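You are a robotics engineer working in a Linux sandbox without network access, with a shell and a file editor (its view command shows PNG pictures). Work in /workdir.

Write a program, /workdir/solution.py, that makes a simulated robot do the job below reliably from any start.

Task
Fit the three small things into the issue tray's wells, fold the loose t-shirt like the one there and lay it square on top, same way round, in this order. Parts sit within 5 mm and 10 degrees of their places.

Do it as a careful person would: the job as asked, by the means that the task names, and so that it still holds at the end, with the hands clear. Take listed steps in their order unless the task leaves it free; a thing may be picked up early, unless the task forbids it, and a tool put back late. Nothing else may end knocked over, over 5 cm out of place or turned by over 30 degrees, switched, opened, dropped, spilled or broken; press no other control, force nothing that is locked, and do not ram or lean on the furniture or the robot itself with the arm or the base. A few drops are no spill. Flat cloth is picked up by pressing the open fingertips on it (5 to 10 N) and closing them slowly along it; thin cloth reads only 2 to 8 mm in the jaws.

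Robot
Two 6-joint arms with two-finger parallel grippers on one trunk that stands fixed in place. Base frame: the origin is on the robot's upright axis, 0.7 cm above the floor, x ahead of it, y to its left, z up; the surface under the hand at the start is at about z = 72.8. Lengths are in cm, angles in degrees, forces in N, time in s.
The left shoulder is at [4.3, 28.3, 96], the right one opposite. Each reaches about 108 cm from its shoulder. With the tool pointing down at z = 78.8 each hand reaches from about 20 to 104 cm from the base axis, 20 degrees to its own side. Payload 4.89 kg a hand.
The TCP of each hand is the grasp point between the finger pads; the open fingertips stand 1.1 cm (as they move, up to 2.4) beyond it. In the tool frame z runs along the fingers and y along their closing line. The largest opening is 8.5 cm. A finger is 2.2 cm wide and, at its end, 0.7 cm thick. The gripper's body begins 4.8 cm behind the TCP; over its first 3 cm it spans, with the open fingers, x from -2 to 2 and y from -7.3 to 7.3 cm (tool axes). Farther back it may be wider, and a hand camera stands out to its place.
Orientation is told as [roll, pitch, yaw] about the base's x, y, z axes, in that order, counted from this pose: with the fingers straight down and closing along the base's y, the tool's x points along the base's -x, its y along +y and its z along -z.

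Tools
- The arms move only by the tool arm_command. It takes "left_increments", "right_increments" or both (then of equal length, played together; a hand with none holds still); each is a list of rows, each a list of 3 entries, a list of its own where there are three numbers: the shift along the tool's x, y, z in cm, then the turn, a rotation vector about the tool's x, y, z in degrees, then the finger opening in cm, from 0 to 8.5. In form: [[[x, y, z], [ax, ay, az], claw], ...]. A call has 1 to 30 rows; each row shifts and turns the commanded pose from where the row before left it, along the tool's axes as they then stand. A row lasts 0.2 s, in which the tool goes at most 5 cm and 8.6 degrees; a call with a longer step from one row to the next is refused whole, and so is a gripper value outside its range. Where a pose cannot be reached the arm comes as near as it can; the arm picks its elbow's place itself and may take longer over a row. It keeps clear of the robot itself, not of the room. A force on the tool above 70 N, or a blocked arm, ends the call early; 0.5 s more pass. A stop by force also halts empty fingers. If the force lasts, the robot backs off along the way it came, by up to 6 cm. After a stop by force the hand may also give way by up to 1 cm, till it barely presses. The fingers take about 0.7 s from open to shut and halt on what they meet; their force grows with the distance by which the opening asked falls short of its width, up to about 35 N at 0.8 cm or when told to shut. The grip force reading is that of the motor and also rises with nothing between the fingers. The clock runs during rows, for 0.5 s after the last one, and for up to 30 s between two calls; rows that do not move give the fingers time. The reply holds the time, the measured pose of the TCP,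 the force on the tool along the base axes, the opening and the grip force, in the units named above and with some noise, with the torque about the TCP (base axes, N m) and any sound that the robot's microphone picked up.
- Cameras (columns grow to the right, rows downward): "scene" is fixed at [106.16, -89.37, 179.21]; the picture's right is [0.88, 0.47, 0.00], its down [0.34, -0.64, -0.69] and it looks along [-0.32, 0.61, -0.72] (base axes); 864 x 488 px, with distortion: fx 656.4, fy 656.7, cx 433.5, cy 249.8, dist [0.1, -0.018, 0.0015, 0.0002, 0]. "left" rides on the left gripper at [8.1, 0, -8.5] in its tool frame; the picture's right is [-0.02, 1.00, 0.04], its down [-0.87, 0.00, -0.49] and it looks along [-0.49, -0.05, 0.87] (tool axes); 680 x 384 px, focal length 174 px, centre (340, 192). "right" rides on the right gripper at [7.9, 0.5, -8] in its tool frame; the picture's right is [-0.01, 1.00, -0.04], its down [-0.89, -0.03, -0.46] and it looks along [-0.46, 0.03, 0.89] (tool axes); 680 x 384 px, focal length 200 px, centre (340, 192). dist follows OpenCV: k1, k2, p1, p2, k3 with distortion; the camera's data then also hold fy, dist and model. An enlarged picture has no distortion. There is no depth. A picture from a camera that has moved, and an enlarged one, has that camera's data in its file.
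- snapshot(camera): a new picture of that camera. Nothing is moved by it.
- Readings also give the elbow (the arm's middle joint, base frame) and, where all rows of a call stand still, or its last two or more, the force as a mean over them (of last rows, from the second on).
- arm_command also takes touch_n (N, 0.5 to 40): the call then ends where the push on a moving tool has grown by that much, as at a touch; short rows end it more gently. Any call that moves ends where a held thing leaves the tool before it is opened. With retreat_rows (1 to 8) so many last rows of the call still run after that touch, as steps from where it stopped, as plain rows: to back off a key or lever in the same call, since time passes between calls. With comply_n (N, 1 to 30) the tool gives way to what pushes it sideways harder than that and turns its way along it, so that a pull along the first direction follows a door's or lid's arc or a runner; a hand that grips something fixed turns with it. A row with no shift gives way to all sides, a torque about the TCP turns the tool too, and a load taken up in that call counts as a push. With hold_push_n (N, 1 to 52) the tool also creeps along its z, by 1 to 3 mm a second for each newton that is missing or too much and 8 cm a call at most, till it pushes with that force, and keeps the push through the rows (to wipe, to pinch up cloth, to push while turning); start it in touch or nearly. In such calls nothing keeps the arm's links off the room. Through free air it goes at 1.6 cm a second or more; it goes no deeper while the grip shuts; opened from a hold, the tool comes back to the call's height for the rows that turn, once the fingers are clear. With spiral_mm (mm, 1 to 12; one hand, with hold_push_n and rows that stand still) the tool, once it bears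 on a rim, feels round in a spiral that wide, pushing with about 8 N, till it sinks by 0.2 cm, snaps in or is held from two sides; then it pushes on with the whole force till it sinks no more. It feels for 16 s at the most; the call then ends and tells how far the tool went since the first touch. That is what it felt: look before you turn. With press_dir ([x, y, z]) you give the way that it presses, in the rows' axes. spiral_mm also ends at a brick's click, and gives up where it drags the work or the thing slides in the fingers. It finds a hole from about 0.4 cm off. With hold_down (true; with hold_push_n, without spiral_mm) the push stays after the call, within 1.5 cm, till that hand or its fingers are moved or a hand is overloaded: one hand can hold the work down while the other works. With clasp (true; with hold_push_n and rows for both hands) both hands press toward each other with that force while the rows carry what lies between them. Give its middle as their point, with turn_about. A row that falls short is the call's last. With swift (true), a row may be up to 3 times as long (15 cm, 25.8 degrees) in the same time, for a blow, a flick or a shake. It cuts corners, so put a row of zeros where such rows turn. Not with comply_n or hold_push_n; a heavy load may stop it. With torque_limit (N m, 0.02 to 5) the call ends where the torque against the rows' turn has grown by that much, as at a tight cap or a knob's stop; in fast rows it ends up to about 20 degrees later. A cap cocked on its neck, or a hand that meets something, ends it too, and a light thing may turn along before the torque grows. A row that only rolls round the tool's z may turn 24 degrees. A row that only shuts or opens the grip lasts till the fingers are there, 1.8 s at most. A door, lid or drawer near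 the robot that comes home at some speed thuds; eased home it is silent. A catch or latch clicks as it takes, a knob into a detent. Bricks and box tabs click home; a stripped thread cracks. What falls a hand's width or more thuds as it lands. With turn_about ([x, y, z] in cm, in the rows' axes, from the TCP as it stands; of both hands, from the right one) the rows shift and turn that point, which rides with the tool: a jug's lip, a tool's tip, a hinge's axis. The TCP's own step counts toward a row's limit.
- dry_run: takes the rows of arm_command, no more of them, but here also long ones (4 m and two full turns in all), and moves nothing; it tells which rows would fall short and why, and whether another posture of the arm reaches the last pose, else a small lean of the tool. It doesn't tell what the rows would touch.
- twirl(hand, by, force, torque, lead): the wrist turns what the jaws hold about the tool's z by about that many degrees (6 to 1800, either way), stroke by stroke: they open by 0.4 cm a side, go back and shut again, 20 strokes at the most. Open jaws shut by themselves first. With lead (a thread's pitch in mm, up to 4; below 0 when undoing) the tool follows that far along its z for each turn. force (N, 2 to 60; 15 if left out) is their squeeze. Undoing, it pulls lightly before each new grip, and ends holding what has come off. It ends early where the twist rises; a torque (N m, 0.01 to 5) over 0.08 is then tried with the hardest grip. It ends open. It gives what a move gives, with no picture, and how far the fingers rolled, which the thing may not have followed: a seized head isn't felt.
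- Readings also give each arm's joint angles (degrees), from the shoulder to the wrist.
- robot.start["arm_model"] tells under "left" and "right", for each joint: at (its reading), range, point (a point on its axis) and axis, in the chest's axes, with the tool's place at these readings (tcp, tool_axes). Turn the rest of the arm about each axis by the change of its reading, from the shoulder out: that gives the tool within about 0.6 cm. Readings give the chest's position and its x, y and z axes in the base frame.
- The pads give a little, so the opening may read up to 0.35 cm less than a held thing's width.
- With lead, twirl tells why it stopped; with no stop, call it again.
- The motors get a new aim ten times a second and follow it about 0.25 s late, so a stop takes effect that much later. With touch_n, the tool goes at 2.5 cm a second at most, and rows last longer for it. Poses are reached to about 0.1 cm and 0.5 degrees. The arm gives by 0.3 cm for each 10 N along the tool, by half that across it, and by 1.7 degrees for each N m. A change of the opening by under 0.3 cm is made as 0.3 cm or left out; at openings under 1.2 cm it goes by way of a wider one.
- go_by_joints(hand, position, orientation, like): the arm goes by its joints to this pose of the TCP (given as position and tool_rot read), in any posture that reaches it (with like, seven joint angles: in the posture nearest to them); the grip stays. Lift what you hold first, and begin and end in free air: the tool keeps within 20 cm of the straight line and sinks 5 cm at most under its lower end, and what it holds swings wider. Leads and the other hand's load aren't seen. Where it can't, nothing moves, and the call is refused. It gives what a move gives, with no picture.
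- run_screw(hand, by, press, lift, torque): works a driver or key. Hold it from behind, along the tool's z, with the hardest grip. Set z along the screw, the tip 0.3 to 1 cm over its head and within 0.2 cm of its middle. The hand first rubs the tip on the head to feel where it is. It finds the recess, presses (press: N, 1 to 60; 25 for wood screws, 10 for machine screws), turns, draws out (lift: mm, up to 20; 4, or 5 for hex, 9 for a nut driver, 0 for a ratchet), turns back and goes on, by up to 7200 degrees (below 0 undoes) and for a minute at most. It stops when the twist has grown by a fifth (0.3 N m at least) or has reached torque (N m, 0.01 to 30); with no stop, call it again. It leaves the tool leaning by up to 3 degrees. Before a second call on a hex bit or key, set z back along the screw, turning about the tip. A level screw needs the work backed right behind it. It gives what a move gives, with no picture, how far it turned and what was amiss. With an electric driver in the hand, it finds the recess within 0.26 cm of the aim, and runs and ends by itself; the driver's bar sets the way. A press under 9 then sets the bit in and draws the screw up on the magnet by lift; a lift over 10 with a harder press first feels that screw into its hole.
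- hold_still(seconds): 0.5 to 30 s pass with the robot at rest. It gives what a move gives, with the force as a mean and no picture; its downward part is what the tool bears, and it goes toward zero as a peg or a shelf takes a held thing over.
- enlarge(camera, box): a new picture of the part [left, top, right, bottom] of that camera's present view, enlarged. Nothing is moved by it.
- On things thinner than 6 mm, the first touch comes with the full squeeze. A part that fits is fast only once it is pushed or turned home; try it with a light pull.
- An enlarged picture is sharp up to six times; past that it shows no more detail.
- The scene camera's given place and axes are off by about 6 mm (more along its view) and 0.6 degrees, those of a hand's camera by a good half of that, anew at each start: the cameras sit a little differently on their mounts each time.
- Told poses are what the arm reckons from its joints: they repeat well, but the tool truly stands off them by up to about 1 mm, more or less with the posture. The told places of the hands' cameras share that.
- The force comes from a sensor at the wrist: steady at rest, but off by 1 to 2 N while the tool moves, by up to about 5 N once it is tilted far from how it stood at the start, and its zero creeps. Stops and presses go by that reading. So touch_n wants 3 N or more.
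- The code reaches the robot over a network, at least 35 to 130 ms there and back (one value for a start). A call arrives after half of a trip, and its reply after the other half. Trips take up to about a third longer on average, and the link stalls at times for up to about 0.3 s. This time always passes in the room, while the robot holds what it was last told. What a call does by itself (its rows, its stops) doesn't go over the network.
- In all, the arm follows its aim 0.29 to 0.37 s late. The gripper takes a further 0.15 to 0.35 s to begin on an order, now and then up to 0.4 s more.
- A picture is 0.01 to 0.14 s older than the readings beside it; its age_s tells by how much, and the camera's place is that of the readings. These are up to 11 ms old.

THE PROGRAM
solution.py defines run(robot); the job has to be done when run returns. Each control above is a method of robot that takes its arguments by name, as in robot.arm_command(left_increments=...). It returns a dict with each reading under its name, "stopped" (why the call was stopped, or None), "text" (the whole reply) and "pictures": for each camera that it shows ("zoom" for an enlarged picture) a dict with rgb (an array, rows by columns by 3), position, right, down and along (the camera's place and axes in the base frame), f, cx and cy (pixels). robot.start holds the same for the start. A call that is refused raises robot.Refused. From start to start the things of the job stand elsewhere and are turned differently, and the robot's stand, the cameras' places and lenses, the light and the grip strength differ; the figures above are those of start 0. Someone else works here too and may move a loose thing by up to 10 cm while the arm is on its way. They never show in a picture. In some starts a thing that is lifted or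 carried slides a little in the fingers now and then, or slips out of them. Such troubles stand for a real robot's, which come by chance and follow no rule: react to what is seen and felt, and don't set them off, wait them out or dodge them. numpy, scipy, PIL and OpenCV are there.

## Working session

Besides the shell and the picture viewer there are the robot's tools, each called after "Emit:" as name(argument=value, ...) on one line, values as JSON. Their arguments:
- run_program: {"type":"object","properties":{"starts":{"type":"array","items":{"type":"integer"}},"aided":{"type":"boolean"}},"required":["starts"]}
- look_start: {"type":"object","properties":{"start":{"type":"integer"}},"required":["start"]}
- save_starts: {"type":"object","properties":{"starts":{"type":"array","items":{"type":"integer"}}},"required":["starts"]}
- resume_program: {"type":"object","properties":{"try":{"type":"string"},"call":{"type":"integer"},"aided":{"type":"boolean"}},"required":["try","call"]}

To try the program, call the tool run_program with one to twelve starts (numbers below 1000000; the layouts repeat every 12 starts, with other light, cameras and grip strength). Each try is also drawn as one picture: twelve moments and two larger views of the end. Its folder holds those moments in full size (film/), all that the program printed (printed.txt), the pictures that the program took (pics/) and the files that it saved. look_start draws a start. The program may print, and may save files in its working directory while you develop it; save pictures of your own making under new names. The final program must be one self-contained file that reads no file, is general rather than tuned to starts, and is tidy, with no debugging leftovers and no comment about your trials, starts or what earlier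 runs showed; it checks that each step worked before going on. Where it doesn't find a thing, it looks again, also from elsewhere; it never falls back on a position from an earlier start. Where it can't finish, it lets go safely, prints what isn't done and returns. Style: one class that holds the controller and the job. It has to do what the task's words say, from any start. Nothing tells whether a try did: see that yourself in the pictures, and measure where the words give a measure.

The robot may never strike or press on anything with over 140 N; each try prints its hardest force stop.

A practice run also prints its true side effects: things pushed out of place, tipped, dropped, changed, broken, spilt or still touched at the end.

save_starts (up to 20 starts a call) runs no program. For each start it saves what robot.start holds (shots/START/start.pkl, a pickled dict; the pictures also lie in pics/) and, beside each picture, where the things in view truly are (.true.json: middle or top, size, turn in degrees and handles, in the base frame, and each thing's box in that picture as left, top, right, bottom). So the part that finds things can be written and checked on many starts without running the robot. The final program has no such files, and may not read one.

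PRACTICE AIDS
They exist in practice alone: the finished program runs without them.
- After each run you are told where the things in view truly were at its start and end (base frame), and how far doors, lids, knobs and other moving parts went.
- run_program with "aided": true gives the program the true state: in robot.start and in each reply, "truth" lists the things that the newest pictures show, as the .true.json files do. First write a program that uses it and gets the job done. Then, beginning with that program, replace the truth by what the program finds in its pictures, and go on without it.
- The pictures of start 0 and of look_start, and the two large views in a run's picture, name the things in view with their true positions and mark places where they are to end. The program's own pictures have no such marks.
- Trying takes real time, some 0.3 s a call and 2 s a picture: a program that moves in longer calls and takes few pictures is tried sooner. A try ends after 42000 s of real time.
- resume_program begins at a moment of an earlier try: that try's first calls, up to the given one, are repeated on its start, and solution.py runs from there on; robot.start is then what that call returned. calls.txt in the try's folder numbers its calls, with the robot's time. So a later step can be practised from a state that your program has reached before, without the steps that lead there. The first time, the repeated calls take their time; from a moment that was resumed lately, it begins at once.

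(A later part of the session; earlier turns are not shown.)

Emit:
run_program(starts=[60,61,62,63,64,65,66,67,68,69,70,71], aided=true)

```text
start 60: the program ran to its end; ended at 236 s after 173 calls; force stops 0; side effects: none; picture: runs/012_start60/film.png
truly, at the start (base frame, cm): log book middle [69.2, 30.0, 73.7], turned -82.0 degrees; earpiece case middle [94.9, -23.9, 74.0], turned -130.0 degrees; torch middle [85.1, -25.2, 77.5], turned -109.0 degrees; yellow t-shirt middle [86.3, 11.0, 73.3], its own corners (two of the hem, then the upper outer ends) [[110.0, 36.6, 73.0], [105.1, -12.9, 73.0], [70.3, -24.4, 73.1], [103.9, 39.1, 73.1]], the middle of its top edge [98.7, 1.0, 73.4], 61% lying open; issue tray middle [85.1, -47.3, 73.9], turned -96.0 degrees; folded yellow t-shirt middle [89.7, -47.7, 74.2]
truly, at the end (base frame, cm): log book middle [64.6, -35.3, 74.3], turned -95.0 degrees; earpiece case middle [63.5, -46.3, 74.6], turned -97.0 degrees; torch middle [78.4, -22.2, 74.5], turned 114.0 degrees; yellow t-shirt middle [86.3, 11.0, 73.3], its own corners (two of the hem, then the upper outer ends) [[110.0, 36.6, 73.0], [105.1, -12.9, 73.1], [70.3, -24.3, 73.2], [103.9, 39.1, 73.2]], the middle of its top edge [98.7, 1.0, 73.4], 61% lying open; issue tray middle [85.1, -47.3, 73.9], turned -96.0 degrees; folded yellow t-shirt middle [89.7, -47.7, 74.2]

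start 61: the program ran to its end; ended at 272 s after 183 calls; force stops 0; side effects: none; picture: runs/012_start61/film.png
truly, at the start (base frame, cm): log book middle [65.4, 26.2, 75.1], turned -97.0 degrees; earpiece case middle [93.4, -15.5, 75.4], turned -85.0 degrees; torch middle [80.3, -20.1, 78.8], turned -106.0 degrees; yellow t-shirt middle [84.3, 16.3, 74.7], its own corners (two of the hem, then the upper outer ends) [[106.5, 43.3, 74.4], [104.5, -6.4, 74.4], [70.4, -19.9, 74.5], [100.2, 45.5, 74.5]], the middle of its top edge [97.3, 7.1, 74.8], 61% lying open
truly, at the end (base frame, cm): log book middle [65.8, -31.3, 75.7], turned -92.0 degrees; earpiece case middle [65.2, -42.3, 76.0], turned -101.0 degrees; torch middle [80.7, -10.9, 75.9], turned -89.0 degrees; yellow t-shirt middle [84.4, 16.3, 74.6], its own corners (two of the hem, then the upper outer ends) [[106.5, 43.3, 74.4], [104.5, -6.4, 74.4], [71.1, -19.9, 74.4], [100.2, 45.4, 74.4]], the middle of its top edge [97.3, 7.0, 74.8], 61% lying open; issue tray middle [86.8, -42.1, 75.3], turned -92.0 degrees; folded yellow t-shirt middle [91.4, -42.2, 75.5]

start 62: the program ran to its end; ended at 283 s after 196 calls; force stops 0; side effects: none; picture: runs/012_start62/film.png
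truly, at the start (base frame, cm): log book middle [66.8, 20.0, 74.4], turned -89.0 degrees; earpiece case middle [89.8, -24.7, 74.7], turned -105.0 degrees; torch middle [82.9, -30.4, 78.1], turned -94.0 degrees; yellow t-shirt middle [85.5, 6.5, 73.9], its own corners (two of the hem, then the upper outer ends) [[110.6, 30.8, 73.7], [103.0, -18.4, 73.7], [67.6, -27.9, 73.8], [104.6, 33.6, 73.8]], the middle of its top edge [97.4, -4.2, 74.1], 61% lying open; issue tray middle [81.1, -51.7, 74.6], turned -99.0 degrees
truly, at the end (base frame, cm): log book middle [61.3, -38.4, 75.0], turned -99.0 degrees; earpiece case middle [59.7, -49.3, 75.3], turned -102.0 degrees; torch middle [75.8, -28.1, 75.1], turned -109.0 degrees; yellow t-shirt middle [85.5, 6.5, 73.9], its own corners (two of the hem, then the upper outer ends) [[110.6, 30.8, 73.7], [103.0, -18.4, 73.7], [67.6, -27.9, 73.7], [104.6, 33.6, 73.8]], the middle of its top edge [97.4, -4.2, 74.1], 61% lying open; issue tray middle [81.1, -51.7, 74.6], turned -99.0 degrees; folded yellow t-shirt middle [85.7, -52.3, 74.8]

start 63: the program ran to its end; ended at 119 s after 80 calls; force stops 0; side effects: none; picture: runs/012_start63/film.png
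truly, at the start (base frame, cm): log book middle [70.0, 30.8, 74.4], turned -92.0 degrees; earpiece case middle [93.0, -20.7, 74.7], turned -58.0 degrees; torch middle [85.4, -22.4, 78.1], turned -106.0 degrees; yellow t-shirt middle [86.6, 10.9, 73.9], its own corners (two of the hem, then the upper outer ends) [[109.6, 37.3, 73.7], [106.1, -12.4, 73.7], [71.6, -24.8, 73.8], [103.4, 39.6, 73.8]], the middle of its top edge [99.3, 1.3, 74.1], 61% lying open; issue tray middle [87.0, -47.3, 74.6], turned -94.0 degrees
truly, at the end (base frame, cm): log book middle [66.1, -35.8, 75.0], turned -94.0 degrees; earpiece case middle [65.6, -46.9, 75.3], turned -97.0 degrees; torch middle [64.9, -56.8, 78.7], turned -13.0 degrees; yellow t-shirt middle [86.6, 10.9, 74.0], its own corners (two of the hem, then the upper outer ends) [[109.6, 37.3, 73.7], [106.1, -12.4, 73.7], [71.6, -24.8, 73.9], [103.4, 39.6, 73.8]], the middle of its top edge [99.3, 1.3, 74.1], 61% lying open; issue tray middle [87.0, -47.3, 74.6], turned -94.0 degrees; folded yellow t-shirt middle [91.6, -47.6, 74.8]; new speaker middle [80.2, 53.3, 74.1], turned -141.0 degrees

start 64: the program ran to its end; ended at 159 s after 103 calls; force stops 0; side effects: none; picture: runs/012_start64/film.png
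truly, at the start (base frame, cm): log book middle [65.4, 29.3, 73.5], turned -78.0 degrees; earpiece case middle [95.2, -19.6, 73.8], turned -79.0 degrees; torch middle [86.1, -20.9, 77.3], turned -125.0 degrees; yellow t-shirt middle [85.5, 14.6, 73.1], its own corners (two of the hem, then the upper outer ends) [[107.2, 42.0, 72.8], [106.1, -7.8, 72.8], [72.2, -21.9, 72.9], [100.9, 44.0, 72.9]], the middle of its top edge [98.6, 5.5, 73.2], 61% lying open; issue tray middle [88.7, -43.6, 73.7], turned -91.0 degrees; folded yellow t-shirt middle [93.3, -43.7, 74.0]
truly, at the end (base frame, cm): log book middle [67.4, -33.1, 74.1], turned -91.0 degrees; earpiece case middle [67.1, -44.1, 74.4], turned -90.0 degrees; torch middle [66.9, -54.2, 77.9], turned -77.0 degrees; yellow t-shirt middle [85.5, 14.6, 73.1], its own corners (two of the hem, then the upper outer ends) [[107.2, 42.0, 72.8], [106.1, -7.8, 72.9], [72.2, -21.8, 73.1], [100.9, 44.0, 73.0]], the middle of its top edge [98.6, 5.5, 73.2], 61% lying open; issue tray middle [88.7, -43.6, 73.7], turned -91.0 degrees; folded yellow t-shirt middle [93.3, -43.7, 74.0]

start 65: the program ran to its end; ended at 132 s after 94 calls; force stops 0; side effects: none; picture: runs/012_start65/film.png
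truly, at the start (base frame, cm): log book middle [65.9, 7.2, 74.6], turned -101.0 degrees; earpiece case middle [82.2, -30.7, 74.9], turned -97.0 degrees; torch middle [89.7, -25.3, 78.3], turned -100.0 degrees; yellow t-shirt middle [85.1, 3.6, 74.2], its own corners (two of the hem, then the upper outer ends) [[110.1, 28.0, 73.9], [102.6, -21.2, 73.9], [67.2, -30.8, 74.0], [104.1, 30.8, 74.0]], the middle of its top edge [97.0, -7.1, 74.3], 61% lying open; issue tray middle [80.8, -54.5, 74.8], turned -99.0 degrees; folded yellow t-shirt middle [85.4, -55.2, 75.0]
truly, at the end (base frame, cm): log book middle [61.0, -41.4, 75.2], turned -98.0 degrees; earpiece case middle [59.2, -52.3, 75.5], turned -101.0 degrees; torch middle [57.9, -62.1, 78.9], turned -99.0 degrees; yellow t-shirt middle [85.1, 3.6, 74.1], its own corners (two of the hem, then the upper outer ends) [[110.1, 28.0, 73.9], [102.6, -21.2, 73.9], [67.2, -30.8, 73.8], [104.1, 30.7, 73.9]], the middle of its top edge [97.0, -7.1, 74.3], 61% lying open; issue tray middle [80.8, -54.5, 74.8], turned -99.0 degrees; folded yellow t-shirt middle [85.4, -55.2, 75.0]

start 66: the program ran to its end; ended at 142 s after 97 calls; force stops 0; side effects: none; picture: runs/012_start66/film.png
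truly, at the start (base frame, cm): log book middle [66.4, 18.5, 73.7], turned -77.0 degrees; earpiece case middle [87.8, -23.5, 74.0], turned -66.0 degrees; torch middle [93.2, -14.6, 77.4], turned -78.0 degrees; yellow t-shirt middle [85.9, 11.2, 73.2], its own corners (two of the hem, then the upper outer ends) [[108.6, 37.7, 72.9], [105.7, -11.9, 72.9], [71.3, -24.8, 73.0], [102.4, 40.0, 73.0]], the middle of its top edge [98.7, 1.6, 73.4], 61% lying open; issue tray middle [87.0, -47.1, 73.9], turned -93.0 degrees
truly, at the end (base frame, cm): log book middle [66.1, -35.8, 74.3], turned -93.0 degrees; earpiece case middle [65.7, -46.9, 74.6], turned -94.0 degrees; torch middle [65.1, -56.8, 78.0], turned -78.0 degrees; yellow t-shirt middle [85.9, 11.2, 73.2], its own corners (two of the hem, then the upper outer ends) [[108.6, 37.7, 72.9], [105.7, -11.9, 72.9], [71.3, -24.8, 73.0], [102.4, 40.0, 73.0]], the middle of its top edge [98.7, 1.6, 73.4], 61% lying open; issue tray middle [87.0, -47.1, 73.9], turned -93.0 degrees; folded yellow t-shirt middle [91.6, -47.4, 74.1]

start 67: the program ran to its end; ended at 121 s after 83 calls; force stops 0; side effects: none; picture: runs/012_start67/film.png
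truly, at the start (base frame, cm): log book middle [69.7, 28.1, 75.2], turned -89.0 degrees; earpiece case middle [92.0, -15.0, 75.5], turned -90.0 degrees; torch middle [85.8, -22.8, 79.0], turned -71.0 degrees; yellow t-shirt middle [85.8, 12.8, 74.8], its own corners (two of the hem, then the upper outer ends) [[108.4, 39.4, 74.5], [105.6, -10.3, 74.5], [71.3, -23.2, 74.6], [102.2, 41.6, 74.6]], the middle of its top edge [98.6, 3.3, 74.9], 61% lying open; issue tray middle [87.0, -45.5, 75.4], turned -93.0 degrees; folded yellow t-shirt middle [91.6, -45.7, 75.7]
truly, at the end (base frame, cm): log book middle [66.1, -34.3, 75.8], turned -93.0 degrees; earpiece case middle [65.4, -45.2, 76.1], turned -99.0 degrees; torch middle [64.9, -55.3, 79.6], turned -57.0 degrees; yellow t-shirt middle [85.8, 12.8, 74.8], its own corners (two of the hem, then the upper outer ends) [[108.4, 39.4, 74.5], [105.6, -10.3, 74.5], [71.3, -23.2, 74.6], [102.2, 41.6, 74.6]], the middle of its top edge [98.6, 3.3, 74.9], 61% lying open; issue tray middle [87.0, -45.5, 75.4], turned -93.0 degrees; folded yellow t-shirt middle [91.6, -45.7, 75.7]

start 68: the program ran to its end; ended at 119 s after 83 calls; force stops 0; side effects: none; picture: runs/012_start68/film.png
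truly, at the start (base frame, cm): log book middle [66.2, 16.4, 74.5], turned -117.0 degrees; earpiece case middle [83.2, -26.8, 74.8], turned -80.0 degrees; torch middle [91.2, -20.8, 78.2], turned -84.0 degrees; yellow t-shirt middle [84.6, 6.1, 74.0], its own corners (two of the hem, then the upper outer ends) [[108.9, 31.3, 73.7], [102.9, -18.1, 73.7], [67.9, -28.9, 73.9], [102.8, 33.9, 73.9]], the middle of its top edge [96.8, -4.2, 74.2], 61% lying open; issue tray middle [82.2, -52.1, 74.7], turned -97.0 degrees; folded yellow t-shirt middle [86.8, -52.6, 74.9]
truly, at the end (base frame, cm): log book middle [61.9, -39.7, 75.1], turned -97.0 degrees; earpiece case middle [60.6, -50.7, 75.4], turned -100.0 degrees; torch middle [59.5, -60.5, 78.8], turned -83.0 degrees; yellow t-shirt middle [84.6, 6.1, 74.0], its own corners (two of the hem, then the upper outer ends) [[108.9, 31.3, 73.7], [102.9, -18.1, 73.8], [67.9, -28.8, 74.0], [102.8, 33.9, 73.9]], the middle of its top edge [96.8, -4.2, 74.2], 61% lying open; issue tray middle [82.2, -52.1, 74.7], turned -97.0 degrees; folded yellow t-shirt middle [86.8, -52.6, 74.9]

start 69: the program ran to its end; ended at 140 s after 97 calls; force stops 0; side effects: none; picture: runs/012_start69/film.png
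truly, at the start (base frame, cm): log book middle [69.5, 24.8, 74.1], turned -126.0 degrees; earpiece case middle [94.9, -26.3, 74.4], turned -85.0 degrees; torch middle [85.6, -25.4, 77.8], turned -62.0 degrees; yellow t-shirt middle [87.0, 9.9, 73.6], its own corners (two of the hem, then the upper outer ends) [[111.1, 35.2, 73.3], [105.4, -14.3, 73.3], [70.4, -25.2, 73.4], [105.0, 37.7, 73.4]], the middle of its top edge [99.2, -0.3, 73.8], 61% lying open; issue tray middle [84.8, -48.4, 74.3], turned -97.0 degrees; folded yellow t-shirt middle [89.4, -48.9, 74.5]
truly, at the end (base frame, cm): log book middle [64.6, -35.9, 74.7], turned -97.0 degrees; earpiece case middle [63.3, -46.8, 75.0], turned -103.0 degrees; torch middle [62.1, -56.7, 78.4], turned -62.0 degrees; yellow t-shirt middle [87.0, 9.9, 73.6], its own corners (two of the hem, then the upper outer ends) [[111.1, 35.2, 73.3], [105.4, -14.3, 73.3], [70.4, -25.2, 73.4], [105.0, 37.7, 73.4]], the middle of its top edge [99.2, -0.3, 73.8], 61% lying open; issue tray middle [84.8, -48.4, 74.3], turned -97.0 degrees; folded yellow t-shirt middle [89.4, -48.9, 74.5]

start 70: the program ran to its end; ended at 116 s after 77 calls; force stops 0; side effects: none; picture: runs/012_start70/film.png
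truly, at the start (base frame, cm): log book middle [67.1, 31.0, 73.8], turned -67.0 degrees; earpiece case middle [91.8, -23.4, 74.1], turned -97.0 degrees; torch middle [92.1, -15.6, 77.5], turned -111.0 degrees; yellow t-shirt middle [85.5, 12.1, 73.3], its own corners (two of the hem, then the upper outer ends) [[108.2, 38.7, 73.0], [105.2, -11.0, 73.0], [70.8, -23.7, 73.2], [102.0, 40.9, 73.2]], the middle of its top edge [98.3, 2.6, 73.5], 61% lying open
truly, at the end (base frame, cm): log book middle [65.5, -34.9, 74.4], turned -94.0 degrees; earpiece case middle [64.8, -45.9, 74.7], turned -97.0 degrees; torch middle [64.2, -55.8, 78.1], turned -127.0 degrees; yellow t-shirt middle [85.5, 12.1, 73.3], its own corners (two of the hem, then the upper outer ends) [[108.2, 38.7, 73.0], [105.2, -11.0, 73.0], [70.8, -23.7, 73.2], [102.0, 40.9, 73.2]], the middle of its top edge [98.3, 2.6, 73.5], 61% lying open; issue tray middle [86.4, -46.1, 74.0], turned -94.0 degrees; folded yellow t-shirt middle [91.0, -46.4, 74.2]

start 71: the program ran to its end; ended at 146 s after 79 calls; force stops 0; side effects: none; picture: runs/012_start71/film.png
truly, at the start (base frame, cm): log book middle [63.8, 29.1, 74.6], turned -67.0 degrees; earpiece case middle [91.1, -9.7, 74.9], turned -97.0 degrees; torch middle [83.7, -13.4, 78.4], turned -67.0 degrees; yellow t-shirt middle [83.7, 21.4, 74.2], its own corners (two of the hem, then the upper outer ends) [[103.5, 50.1, 73.9], [105.7, 0.4, 73.9], [72.8, -15.9, 74.0], [97.1, 51.7, 74.0]], the middle of its top edge [97.4, 13.2, 74.3], 61% lying open; issue tray middle [90.7, -36.5, 74.8], turned -88.0 degrees; folded yellow t-shirt middle [95.3, -36.3, 75.1]
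truly, at the end (base frame, cm): log book middle [69.0, -27.5, 75.2], turned -89.0 degrees; earpiece case middle [69.1, -38.5, 75.9], turned -81.0 degrees; torch middle [69.8, -48.4, 79.0], turned -68.0 degrees; yellow t-shirt middle [83.7, 21.4, 74.2], its own corners (two of the hem, then the upper outer ends) [[103.5, 50.1, 73.9], [105.7, 0.4, 73.9], [72.8, -15.9, 74.0], [97.1, 51.7, 74.0]], the middle of its top edge [97.4, 13.2, 74.3], 61% lying open; issue tray middle [90.9, -36.7, 74.8], turned -88.0 degrees; folded yellow t-shirt middle [95.5, -36.5, 75.1]
```

```bash
cd /workdir && wc -l src/*.py && cat src/a_head.py src/a_vision.py src/a_world.py
```

```text
   60 src/a_head.py
  103 src/a_vision.py
   44 src/a_world.py
  193 src/b_ctrl.py
   56 src/c_tray.py
  113 src/d_small.py
  168 src/e_shirt.py
   29 src/f_run.py
  766 total
"""Kit out the issue tray: seat three small things, then fold the t-shirt onto its pile.

Lengths are in cm and angles in degrees. Once the tray is found, everything is told in the
table frame: its origin is on the table under the tray's middle, x runs from the wells to
the collar of the folded shirt, y to the left and z up.

A hand's pose is the vector (x, y, z, yaw, lean towards x, lean towards y, opening).
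"""
import cv2
import numpy as np
from scipy import ndimage
from scipy.optimize import least_squares
from scipy.spatial.transform import Rotation

HANDS = ("left", "right")
SIDE = {"left": 1, "right": -1}
UP = np.array([0.0, 0.0, 1.0])
FINGERS_DOWN = np.diag([-1.0, 1.0, -1.0])
OPEN = 8.5
ROW_TIME, ROW_TURN, CALL_ROWS = 0.2, 8.0, 30
CLEAR_SIGHT = np.array([-0.19, 0.0, 0.98])  # middle of the view past the fingers, in tool axes


def turn(yaw):
    """Rotation about the vertical."""
    return Rotation.from_euler("z", yaw, degrees=True).as_matrix()


def heading(vector):
    return np.degrees(np.arctan2(vector[1], vector[0]))


def wrap(angle, period=360.0):
    return (angle + period / 2) % period - period / 2


def tool_axes(pose):
    lean = Rotation.from_rotvec([pose[5], -pose[4], 0], degrees=True).as_matrix()
    return lean @ turn(pose[3]) @ FINGERS_DOWN


def changed(pose, shift=(0, 0, 0), opening=None):
    """A copy of the pose, shifted and with another opening."""
    return np.r_[pose[:3] + shift, pose[3:6], pose[6] if opening is None else opening]


def tip_pose(tip, yaw, lean, opening):
    """The pose that has the lowest edge of the fingertips at `tip`."""
    pose = np.r_[tip, yaw, lean, opening].astype(float)
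    length = 2.4 - 5.7 * (0.9945 - np.sqrt(1 - ((opening / 2 - 0.6) / 5.7) ** 2))
    fingers = tool_axes(pose)[:, 2]
    return changed(pose, 1.1 * np.hypot(*fingers[:2]) * UP - length * fingers)


def project(picture, points):
    """Pixel (column, row) of points in a picture."""
    local = (np.asarray(points) - picture["place"]) @ picture["axes"]
    return picture["f"] * local[..., :2] / np.maximum(local[..., 2:], 1e-3) + picture["centre"]


def on_level(picture, pixels, height):
    """The points at this height that pixels show."""
    rays = np.c_[(pixels - picture["centre"]) / picture["f"], np.ones(len(pixels))] @ picture["axes"].T
    return picture["place"] + rays * ((height - picture["place"][2]) / rays[:, 2])[:, None]


def sample(picture, image, points):
    """Values of an image, which belongs to the picture, at a grid of points."""
    pixels = project(picture, points).astype(np.float32)
    return cv2.remap(image, pixels[..., 0], pixels[..., 1], cv2.INTER_LINEAR, borderMode=cv2.BORDER_REPLICATE)


def level_grid(middle, half_size, step):
    x, y = (np.arange(-round(half / step), round(half / step) + 1) * step for half in half_size)
    return np.stack(np.meshgrid(x, y, [0.0], indexing="ij"), -1)[:, :, 0] + middle


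def placed(points, place):
    """Points of a thing that stands at place = (x, y, z, yaw)."""
    return np.asarray(points, float) @ turn(place[3]).T + place[:3]


def edge(corners, height=0.0, step=0.5):
    """An outline: points along a run of corners, each with the normal to its left."""
    runs = []
    for start, end in zip(np.array(corners[:-1], float), np.array(corners[1:], float)):
        length = np.linalg.norm(end - start)
        count = max(1, round(length / step))
        along = (end - start) / length
        runs += [[*(start + along * length * (k + 0.5) / count), height, -along[1], along[0], 0] for k in range(count)]
    return np.array(runs)


def circle(radius, x=0.0, y=0.0):
    angles = np.linspace(0, 2 * np.pi, 37)
    return np.c_[x + radius * np.cos(angles), y + radius * np.sin(angles)]


def rectangle(length, width, x=0.0, y=0.0):
    return np.array([[1, -1], [1, 1], [-1, 1], [-1, -1], [1, -1]]) * [length / 2, width / 2] + [x, y]


def match_outline(picture, image, outline, middle, search, yaws, step):
    """Place (x, y, z, yaw) where the image rises best along an outline's normals, and a score up to 1."""
    shapes = [outline.reshape(-1, 2, 3) @ turn(yaw).T for yaw in yaws]
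    half = np.ceil(np.abs(np.vstack(shapes)[:, 0, :2]).max(0) / step).astype(int)
    grid = level_grid(middle + UP * outline[0, 2], half * step + search, step)
    level = cv2.GaussianBlur(sample(picture, image, grid), (0, 0), 1.2)
    slope = np.dstack(np.gradient(level))
    slope /= np.linalg.norm(slope, axis=2, keepdims=True) + 0.02
    best = (-1.0, None)
    for yaw, shape in zip(yaws, shapes):
        stencil = np.zeros((*(2 * half + 1), 2), np.float32)
        np.add.at(stencil, tuple((np.round(shape[:, 0, :2] / step).astype(int) + half).T), shape[:, 1, :2])
        scores = cv2.matchTemplate(slope, stencil, cv2.TM_CCORR) / len(outline)
        if scores.max() > best[0]:
            spot = grid[tuple(np.unravel_index(scores.argmax(), scores.shape) + half)]
            best = (scores.max(), np.r_[spot[:2], middle[2], yaw])
    return best[::-1]


def edge_pixels(picture, image, outline, place, span):
    """For each point of a placed outline, the pixel near it where the image rises most."""
    points, normals = placed(outline[:, :3], place), outline[:, 3:] @ turn(place[3]).T
    offsets = np.linspace(-span, span, 41)
    profiles = sample(picture, image, points[:, None] + offsets[:, None] * normals[:, None])
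    rise = ndimage.gaussian_filter1d(profiles, 2.5, axis=1, order=1)
    return project(picture, points + offsets[rise.argmax(1), None] * normals)


def edge_misses(picture, pixels, outline, place):
    points, normals = placed(outline[:, :3], place), outline[:, 3:] @ turn(place[3]).T
    return ((on_level(picture, pixels, points[:, 2]) - points) * normals).sum(1)


def colours(picture):
    return cv2.split(cv2.GaussianBlur(picture["rgb"].astype(np.float32), (0, 0), 0.8))


def paleness(picture):
    _, green, blue = colours(picture)
    return (green + blue) / 120


def yellowness(picture):
    red, green, blue = colours(picture)
    return (np.minimum(red, green) - blue) / (red + green + blue + 30)


def orangeness(picture):
    red, green, _ = colours(picture)
    return np.maximum(red - 1.25 * green, 0) / 100


def redness(picture):
    red, green, _ = colours(picture)
    return np.maximum(red - 1.7 * green, 0) / 100


def whiteness(picture):
    return np.log(np.min(colours(picture), axis=0) + 100)


# The tray, about its middle.
TRAY_HALF = np.array([26.5, 17.5])
DECK, WELL_FLOOR = 1.45, 0.6
RIM_HOLD = np.array([-13.0, 17.25, 0.9])
TRAY_DRAWN = np.array([-11.5, 13.5, 0.0, 0.0])  # where both hands reach all of the pile
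WELLS = np.vstack([edge(corners[::-1], DECK) for corners in
                   (circle(2.0, -21.5, -11), circle(2.95, -21.5, -1), rectangle(5.5, 8, -21.5, 10))])
PILE_NEAR, PILE_FAR, PILE_HALF = -13.1, 21.0, 13.5
PILE = edge([(PILE_NEAR, -PILE_HALF), (18.7, -PILE_HALF), (19.2, -9), (PILE_FAR, -7.2), (19.6, -3), (19.6, 3),
             (PILE_FAR, 7.2), (19.2, 9), (18.7, PILE_HALF), (PILE_NEAR, PILE_HALF), (PILE_NEAR, -PILE_HALF)], 1.9)

# The small things: the place of the well, the width gripped, the fingertips' height over the
# foot, and what shows from above.
THINGS = {
    "torch": dict(
        well=np.array([-21.5, -11, WELL_FLOOR, 0]), width=2.7, tips=5.0, round=True,
        shade=redness, yaws=[0.0], outline=edge(circle(0.67)[::-1], 9.3)),
    "log book": dict(
        well=np.array([-21.5, 10, WELL_FLOOR, -90]), width=5.0, tips=0.5, round=False,
        shade=whiteness, yaws=np.arange(-180, 180, 5.0),
        outline=np.vstack([edge(rectangle(6.95, 5, 0.275), 1.8, 0.4), edge([(-3.2, 2.5), (-3.2, -2.5)], 1.8, 0.25)])),
    "earpiece case": dict(
        well=np.array([-21.5, -1, WELL_FLOOR, -90]), width=5.4, tips=0.6, round=True,
        shade=orangeness, yaws=np.arange(-180, 0, 6.0),
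        outline=np.vstack([edge(circle(2.7), 2.3), edge(rectangle(3, 0.5)[::-1], 2.3, 0.8)])),
}
FALLEN_TORCH = dict(
    THINGS["torch"], tips=0.4, round=False, yaws=np.arange(-180, 180, 5.0),
    outline=edge([(-3.7, 1.3), (-3.7, -1.3), (2.1, -1.3), (3.3, -1.8), (5.3, -1.8), (5.3, 1.8), (3.3, 1.8),
                  (2.1, 1.3), (-3.7, 1.3)], 1.6))
FALLEN_FOOT = np.array([5.3, 0.0, 1.85])
SEARCH_SPOTS = [(3, 26), (-18, 68), (-18, 36), (-14, 0), (10, 0), (5, 55), (-15, 88)]

# The loose shirt: its shoulders and sleeves about the point between the collar's tips, and
# its hem about the hem's middle.
SLEEVES = np.vstack([edge([(-30.9, -29.2), (-17.2, -37.7), (-5.9, -21.1), (-3.3, -15)], 0.4),
                     edge([(-11.5, 29.4), (-17.2, 37.7), (-30.9, 29.2)], 0.4)])
HEM = edge([(-5, -24.7), (0, -24.7), (0, 24.7), (-5, 24.7)], 0.3)
PRINT_TO_COLLAR = 24.2
SHOULDER_HOLD = (-7.6, 19.0)
SHEETS = {2: (0.25, 0.5), 4: (0.63, 1.3)}  # what the jaws read with so many sheets pinched
SHIRT_UNDONE = "the t-shirt is not folded neatly onto the pile"
```

```bash
cd /workdir && cat src/b_ctrl.py src/c_tray.py
```

```text
class IssueTrayJob:
    def __init__(self, robot):
        self.robot = robot
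        self.reply = robot.start
        self.origin, self.axes = np.zeros(3), np.eye(3)
        self.opening = {hand: min(OPEN, self.reply[hand + "_grip_width"]) for hand in HANDS}
        self.undone = [f"the {name} is not in its well" for name in THINGS] + [SHIRT_UNDONE]
        self.tray = np.zeros(4)
        self.held = None
        self.camera_error = np.zeros(6)
        picture, pose = self.read_picture(robot.start["pictures"]["right"]), self.pose("right")
        self.camera = dict(picture, place=(picture["place"] - pose[:3]) @ tool_axes(pose),
                           axes=tool_axes(pose).T @ picture["axes"])

    # ------------------------------------------------------------------ arms

    def pose(self, hand):
        """The measured pose of a hand, with the opening last asked for."""
        place = (np.array(self.reply[hand + "_position"]) - self.origin) @ self.axes
        axes = self.axes.T @ Rotation.from_euler("xyz", self.reply[hand + "_tool_rot"], degrees=True).as_matrix()
        fingers = -axes[:, 2]
        aside = max(np.hypot(*fingers[:2]), 1e-9)
        lean = fingers[:2] / aside * np.degrees(np.arctan2(aside, -fingers[2]))
        yaw = heading(Rotation.from_rotvec([-lean[1], lean[0], 0], degrees=True).apply(axes[:, 0]))
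        joints = self.reply[hand + "_joint angles"]
        wound = SIDE[hand] * (joints[6] - joints[0]) - heading(self.axes[:, 0])
        return np.r_[place, wound + wrap(yaw - wound), lean, self.opening[hand]]

    def width(self, hand):
        return self.reply[hand + "_grip_width"]

    def shoulder(self, hand):
        return (np.array([6.0, 42.0 * SIDE[hand], 96.0]) - self.origin) @ self.axes

    def spare_reach(self, hand, pose):
        """By how much the arm could still stretch at this pose."""
        fingers = tool_axes(pose)[:, 2]
        wrist = pose[:3] - 24.2 * fingers - self.shoulder(hand)
        distance = max(np.hypot(*wrist[:2]), 13.5)
        offset = np.degrees(np.arcsin(13.4 / distance)) * SIDE[hand]
        ahead, across, _ = turn(heading(wrist) + offset).T
        link = np.cross(fingers, across)
        joint = wrist - 10 * link / np.linalg.norm(link)
        return 81.7 - np.hypot(joint @ ahead, joint[2])

    def outward(self, hand, point):
        """The level direction from the shoulder to a point."""
        return turn(heading(point[:3] - self.shoulder(hand)))[:, 0]

    def least_leaning(self, hand, pose_for, most):
        """Of the poses pose_for(lean), the most upright that the arm reaches with ease."""
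        poses = []
        for lean in np.arange(0.0, most + 0.1):
            pose = pose_for(lean)
            poses.append((self.spare_reach(hand, pose), lean, pose))
            if poses[-1][0] > 2.0:
                break
        return max(poses)[2]

    def within_reach(self, hand, pose):
        """The pose, drawn towards the shoulder as far as the arm needs."""
        for _ in range(200):
            if self.spare_reach(hand, pose) > 1.5:
                break
            pose = changed(pose, -0.25 * self.outward(hand, pose))
        return pose

    def send(self, hands, path, **options):
        """Play a list of poses (one row for each hand) as one call, from where the hands are."""
        for index, hand in enumerate(hands):
            poses = [self.pose(hand)] + [step[index] for step in path]
            rows = []
            for before, after in zip(poses, poses[1:]):
                axes = tool_axes(before)
                spin = Rotation.from_matrix(axes.T @ tool_axes(after)).as_rotvec(degrees=True)
                rows.append([((after[:3] - before[:3]) @ axes).tolist(), spin.tolist(),
                             float(np.clip(after[6], 0, OPEN))])
            options[hand + "_increments"] = rows
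            self.opening[hand] = rows[-1][2]
        self.reply = self.robot.arm_command(**options)

    def move(self, *goals, speed=22.0, **options):
        """Go through goals ({hand: pose}) in straight lines. True if the last one was reached."""
        hands = list(goals[0])
        ahead = [np.array([goal[hand] for hand in hands]) for goal in goals]
        setbacks = 0
        while ahead and setbacks < 3:
            path = [np.array([self.pose(hand) for hand in hands])]
            for goal in ahead:
                step = goal - path[-1]
                rows = max(np.linalg.norm(step[:, :3], axis=1).max() / (speed * ROW_TIME),
                           (abs(step[:, 3]) + np.hypot(step[:, 4], step[:, 5])).max() / ROW_TURN)
                step[:, 6] = 0
                path += list(np.linspace(goal - step, goal, max(1, int(np.ceil(rows - 0.1))) + 1)[1:])
            sent, ahead = np.array(path[1:CALL_ROWS + 1]), path[CALL_ROWS + 1:]
            self.send(hands, sent, **options)
            if self.reply["stopped"]:
                return False
            misses = np.linalg.norm(sent[:, :, :3] - [self.pose(hand)[:3] for hand in hands], axis=2).max(1)
            if misses[-1] > 1.5:
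                setbacks += 1
                ahead = list(sent[min(misses.argmin() + 2, len(sent) - 1):]) + ahead
        return not ahead

    def go(self, *goals, **options):
        """A move through free air, which has to work."""
        if not self.move(*goals, **options):
            raise RuntimeError(f"an arm did not get to its place ({self.reply['stopped'] or 'out of reach'})")

    def lower(self, hand, pose):
        """Go down to a pose, feeling the last of the way. Gives the height still missing."""
        if self.pose(hand)[2] > pose[2] + 3:
            self.move({hand: changed(pose, 3 * UP)})
        self.move({hand: pose}, speed=2.0, touch_n=5.0)
        return self.pose(hand)[2] - pose[2]

    def rise(self, hands, height):
        self.move({hand: self.within_reach(hand, changed(self.pose(hand), height * UP)) for hand in hands})

    def grip(self, hands, opening):
        self.send(hands, [[changed(self.pose(hand), opening=opening) for hand in hands]])

    def let_go(self, hands, opening, height=13.0):
        self.grip(hands, opening)
        self.rise(hands, height)

    def grasp_pose(self, hand, tip, yaw, opening, lean=0.0):
        """A pose whose closing line is level: the hand leans only along its yaw."""
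        along = turn(yaw)[:, 0]
        along = along[:2] * np.sign(along @ self.outward(hand, tip))
        return self.least_leaning(hand, lambda more: tip_pose(tip, yaw, (lean + more) * along, opening), 36 - lean)

    def park_left(self):
        """Take the left hand out of the right one's way."""
        self.go({"left": np.r_[self.shoulder("left") + (48, 16, 14), 0, 0, 0, OPEN]})

    # ------------------------------------------------------------------ the right hand's camera

    def read_picture(self, raw):
        """A picture with its camera told in the table frame."""
        picture = dict(rgb=np.ascontiguousarray(raw["rgb"]), f=raw["f"], tool=tool_axes(self.pose("right")),
                       centre=np.array([raw["cx"], raw["cy"]]) - 0.5,
                       place=(np.array(raw["position"]) - self.origin) @ self.axes,
                       axes=self.axes.T @ np.array([raw["right"], raw["down"], raw["along"]]).T)
        return self.remounted(picture, self.camera_error)

    @staticmethod
    def remounted(picture, error):
        """The picture with its camera shifted and turned on the gripper by `error`."""
        spin = Rotation.from_rotvec(picture["tool"] @ error[3:], degrees=True).as_matrix()
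        return dict(picture, place=picture["place"] + picture["tool"] @ error[:3], axes=spin @ picture["axes"])

    def viewpoint(self, target, distance, yaw=0.0, lean=(0.0, 0.0)):
        """The pose from which the camera has a clear view of the target."""
        def pose_for(more):
            pose = np.r_[target, yaw, lean + more * self.outward("right", target)[:2], OPEN]
            return changed(pose, -tool_axes(pose) @ (self.camera["place"] + distance * CLEAR_SIGHT))

        return self.within_reach("right", self.least_leaning("right", pose_for, 35))

    def look(self, middle, half_size, distance, yaw=0.0, lean=(0.0, 0.0)):
        """Go over a level rectangle and take an enlarged picture of it."""
        self.go({"right": self.viewpoint(middle, distance, yaw, lean)})
        pose = self.pose("right")
        corners = middle + np.c_[2 * rectangle(*half_size), np.zeros(5)]
        pixels = project(self.camera, (corners - pose[:3]) @ tool_axes(pose))
        size = np.array(self.camera["rgb"].shape[1::-1])
        low = np.clip(pixels.min(0), 0, size - 60)
        high = np.clip(pixels.max(0), low + 60, size)
        reply = self.robot.enlarge(camera="right", box=[int(side) for side in (*low, *high)])
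        return self.read_picture(reply["pictures"]["zoom"])

    def fit(self, pictures, shade, outline, guess, search, yaws, least, calibrate=False):
        """Place of an outline seen in several pictures (and the camera's error), or None if they disagree."""
        found = []
        for picture in pictures:
            image = shade(picture)
            place, score = match_outline(picture, image, outline, guess[:3], search, yaws, 0.12)
            if score < least:
                return None
            found.append(edge_pixels(picture, image, outline, place, 0.35))

        def misses(change):
            error = change[4:] * calibrate
            parts = [edge_misses(self.remounted(picture, error), pixels, outline, place + change[:4])
                     for picture, pixels in zip(pictures, found)]
            return np.r_[np.concatenate(parts) / 0.05, change[3] / 3, change[4:] / 0.35]

        result = least_squares(misses, least_squares(misses, np.zeros(10), loss="soft_l1").x, loss="cauchy")
        if np.mean(abs(result.fun) < 3) < 0.6:
            return None
        return np.r_[place + result.x[:4], result.x[4:]] if calibrate else place + result.x[:4]

    # ------------------------------------------------------------------ the tray

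    def find_pile(self, spot, search, yaws):
        """The tray's place as the folded shirt in it tells, or None."""
        picture = self.look(spot + (4, 0, 0), np.add(search, 18), 48)
        step = 0.2 if max(search) < 10 else 0.4
        place, score = match_outline(picture, yellowness(picture), PILE, spot, search, yaws, step)
        return place if score > 0.4 else None

    def survey(self):
        """Find the tray, set the table frame on it and learn how the right camera sits."""
        self.rise(HANDS, 8)
        self.park_left()
        for y in (-44, -20, -64, -44):
            rough = self.find_pile(np.array([85.0, y, 73.3]), (16, 20), np.arange(-36, 37, 1.5))
            if rough is None:
                continue
            deck = placed((-21.5, 0, DECK), rough)
            views = ((32, 0, 0), (27, -70, 0), (22, 0, 25), (24, 0, -20), (27, 70, 0))
            pictures = [self.look(deck, (7, 17), distance, rough[3] + yaw, (lean, 0)) for distance, yaw, lean in views]
            fitted = self.fit(pictures, paleness, WELLS, rough, (5, 5), rough[3] + np.arange(-5, 6), 0.35, True)
            if fitted is not None:
                self.origin, self.axes, self.camera_error = fitted[:3], turn(fitted[3]), fitted[4:]
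                return
        raise RuntimeError("the tray was not found")

    def find_tray(self):
        """Bring the tray's place up to date from its wells."""
        deck = placed((-21.5, 0, DECK), self.tray)
        for distance in (30, 38):
            place = self.fit([self.look(deck, (8, 18), distance)], paleness, WELLS, self.tray, (4, 4),
                             self.tray[3] + np.arange(-8, 9), 0.3)
            if place is not None:
                self.tray = place * (1, 1, 0, 1)
                return
        raise RuntimeError("the tray is not where it was slid to")

    def slide_tray(self, goal, tolerance):
        """Slide the tray by its rim till its wells are this near to where the goal has them."""
        for _ in range(3):
            miss = placed(WELLS[:, :3], goal) - placed(WELLS[:, :3], self.tray)
            if np.linalg.norm(miss, axis=1).max() < tolerance:
                return
            hold = tip_pose(placed(RIM_HOLD, self.tray), self.tray[3], (0, 0), 2.6)
            self.go({"right": changed(hold, 12 * UP)})
            if self.lower("right", hold) < 0.5:
                self.grip(["right"], 0)
                if 0.2 < self.width("right") < 0.8:
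                    way = placed(RIM_HOLD, goal) - placed(RIM_HOLD, self.tray)
                    pose = changed(self.pose("right"), way * (1 + 0.3 / max(np.linalg.norm(way), 0.3)))
                    pose[3] += goal[3] - self.tray[3]
                    self.move({"right": pose}, speed=6.0)
                    self.tray = goal + np.r_[(self.pose("right") - pose)[:2], 0, 0]
            self.let_go(["right"], 2.2)
            self.find_tray()
```

```bash
cd /workdir && cat src/d_small.py
```

```text
    # ------------------------------------------------------------------ the small things

    def inspect(self, thing, guess):
        """The place of a thing near the guess, from two close views, or None."""
        outward = self.outward("right", guess)
        top = thing["outline"][0, 2]
        pictures = [self.look(guess[:3] + top * UP, (6, 6), 26 - top, heading(outward), side * np.cross(UP, outward)[:2])
                    for side in (12, -12)]
        return self.fit(pictures, thing["shade"], thing["outline"], guess, (3, 3), thing["yaws"], 0.55)

    def find(self, name, last_seen):
        """Search the table, beginning where the thing was last. Gives (how it lies, place) or None."""
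        for spot in last_seen + SEARCH_SPOTS:
            spot = np.r_[spot[:2], 0.0]
            picture = self.look(spot, (17, 22), 40, heading(self.outward("right", spot)) / 2)
            for thing in [THINGS[name]] + [FALLEN_TORCH] * (name == "torch"):
                image = thing["shade"](picture)
                matches = [match_outline(picture, image, thing["outline"], spot + height * UP, (15, 20),
                                         thing["yaws"], 0.2) for height in (0, 1.8)]
                place, score = max(matches, key=lambda match: match[1] - 0.05 * match[0][2])
                place = self.inspect(thing, place) if score > 0.6 else None
                if place is not None:
                    return thing, place
        return None

    def grasp_yaw(self, thing, place):
        """A yaw from which the fingers can close on the thing, clear of the tray's rim."""
        facing = heading(self.outward("right", place))
        if not thing["round"]:
            return facing + wrap(place[3] - facing, 180)

        def room(yaw):
            fingers = placed([(x, y * (thing["width"] / 2 + 2), 0) for x in (-1.1, 1.1) for y in (-1, 1)],
                             np.r_[place[:3], yaw])
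            return min(0.5, abs((abs(fingers[:, :2]) - TRAY_HALF).max(1).min()))

        return max(facing + np.array([0, 30, -30, 60, -60]), key=room)

    def grasp(self, thing, place, lean=0.0):
        """Close the right hand on a thing. True if it is between the fingers."""
        foot = np.r_[place[:2], place[2] if place[2] > 0.35 else 0.0]
        pose = self.grasp_pose("right", foot + thing["tips"] * UP, self.grasp_yaw(thing, place), thing["width"], lean)
        pose[6] = min(OPEN, thing["width"] + 2.4)
        self.go({"right": self.within_reach("right", changed(pose, 9 * UP))})
        if self.lower("right", pose) < 0.4:
            self.grip(["right"], thing["width"] - 1)
            if self.holds(thing):
                return True
        self.let_go(["right"], pose[6])
        return False

    def holds(self, thing):
        return abs(self.width("right") - thing["width"]) < 0.5

    def turn_torch(self, place):
        """Lay the fallen torch down again with its head away from the arm."""
        if self.grasp(FALLEN_TORCH, place):
            down = self.pose("right")
            spin = np.clip(wrap(heading(self.outward("right", place)) - place[3]), -100, 100)
            turned = np.r_[down[:3], down[3] + spin, turn(spin)[:2, :2] @ down[4:6], down[6]]
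            turned = self.within_reach("right", turned)
            if self.move({"right": changed(down, 4 * UP)}, {"right": changed(turned, 4 * UP)}):
                self.lower("right", turned)
            self.let_go(["right"], FALLEN_TORCH["width"] + 2)

    def bring_to_well(self, thing, place):
        """Pick a thing up, lower it into its well and let go."""
        fallen = thing is FALLEN_TORCH
        if not self.grasp(thing, place, 30.0 if fallen else 0.0):
            return
        picked = self.pose("right")
        foot = placed(FALLEN_FOOT * fallen, np.r_[place[:2], place[2] if place[2] > 0.35 else 0.0, place[3]])
        foot = (foot - picked[:3]) @ tool_axes(picked) * (1, 0, 1)
        if fallen:
            seated = np.r_[thing["well"][:3], 0, np.hypot(*picked[4:6]) - 93, 0, picked[6]]
        else:
            spin = wrap(thing["well"][3] - place[3], 180)
            seated = np.r_[thing["well"][:3], picked[3] + spin, turn(spin)[:2, :2] @ picked[4:6], picked[6]]
            seated[2] = max(WELL_FLOOR, DECK - thing["tips"])
        seated = changed(seated, 0.05 * UP - tool_axes(seated) @ foot)
        lifted = self.within_reach("right", changed(picked, (11 if fallen else 5) * UP))
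        if self.move({"right": lifted}, {"right": changed(seated, 4.5 * UP)}, speed=16.0) and self.holds(thing):
            if self.lower("right", seated) > 0.25 and self.holds(thing):
                down = (-UP @ tool_axes(seated)).tolist()
                self.send(["right"], [[self.pose("right")]] * 2, hold_push_n=5.0, spiral_mm=5.0, press_dir=down)
        self.let_go(["right"], thing["width"] + 1.4)

    def is_seated(self, thing, place):
        miss = place - thing["well"]
        square = thing["round"] or abs(wrap(miss[3], 180)) < 8
        return thing is not FALLEN_TORCH and square and np.hypot(*miss[:2]) < 0.48 and miss[2] < 0.3

    def seat(self, name):
        """Get a thing into its well, going after it if it is moved or slips."""
        last_seen = []
        for _ in range(7):
            sighting = self.find(name, last_seen)
            if sighting is None:
                continue
            thing, place = sighting
            last_seen = [place]
            if thing is FALLEN_TORCH and abs(wrap(place[3] - heading(self.outward("right", place)))) > 60:
                self.turn_torch(place)
                continue
            if not self.is_seated(thing, place):
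                self.bring_to_well(thing, place)
                last_seen = [self.pose("right"), place]
                thing = THINGS[name]
                place = self.inspect(thing, thing["well"])
            if place is not None and self.is_seated(thing, place):
                self.undone.remove(f"the {name} is not in its well")
                return
```

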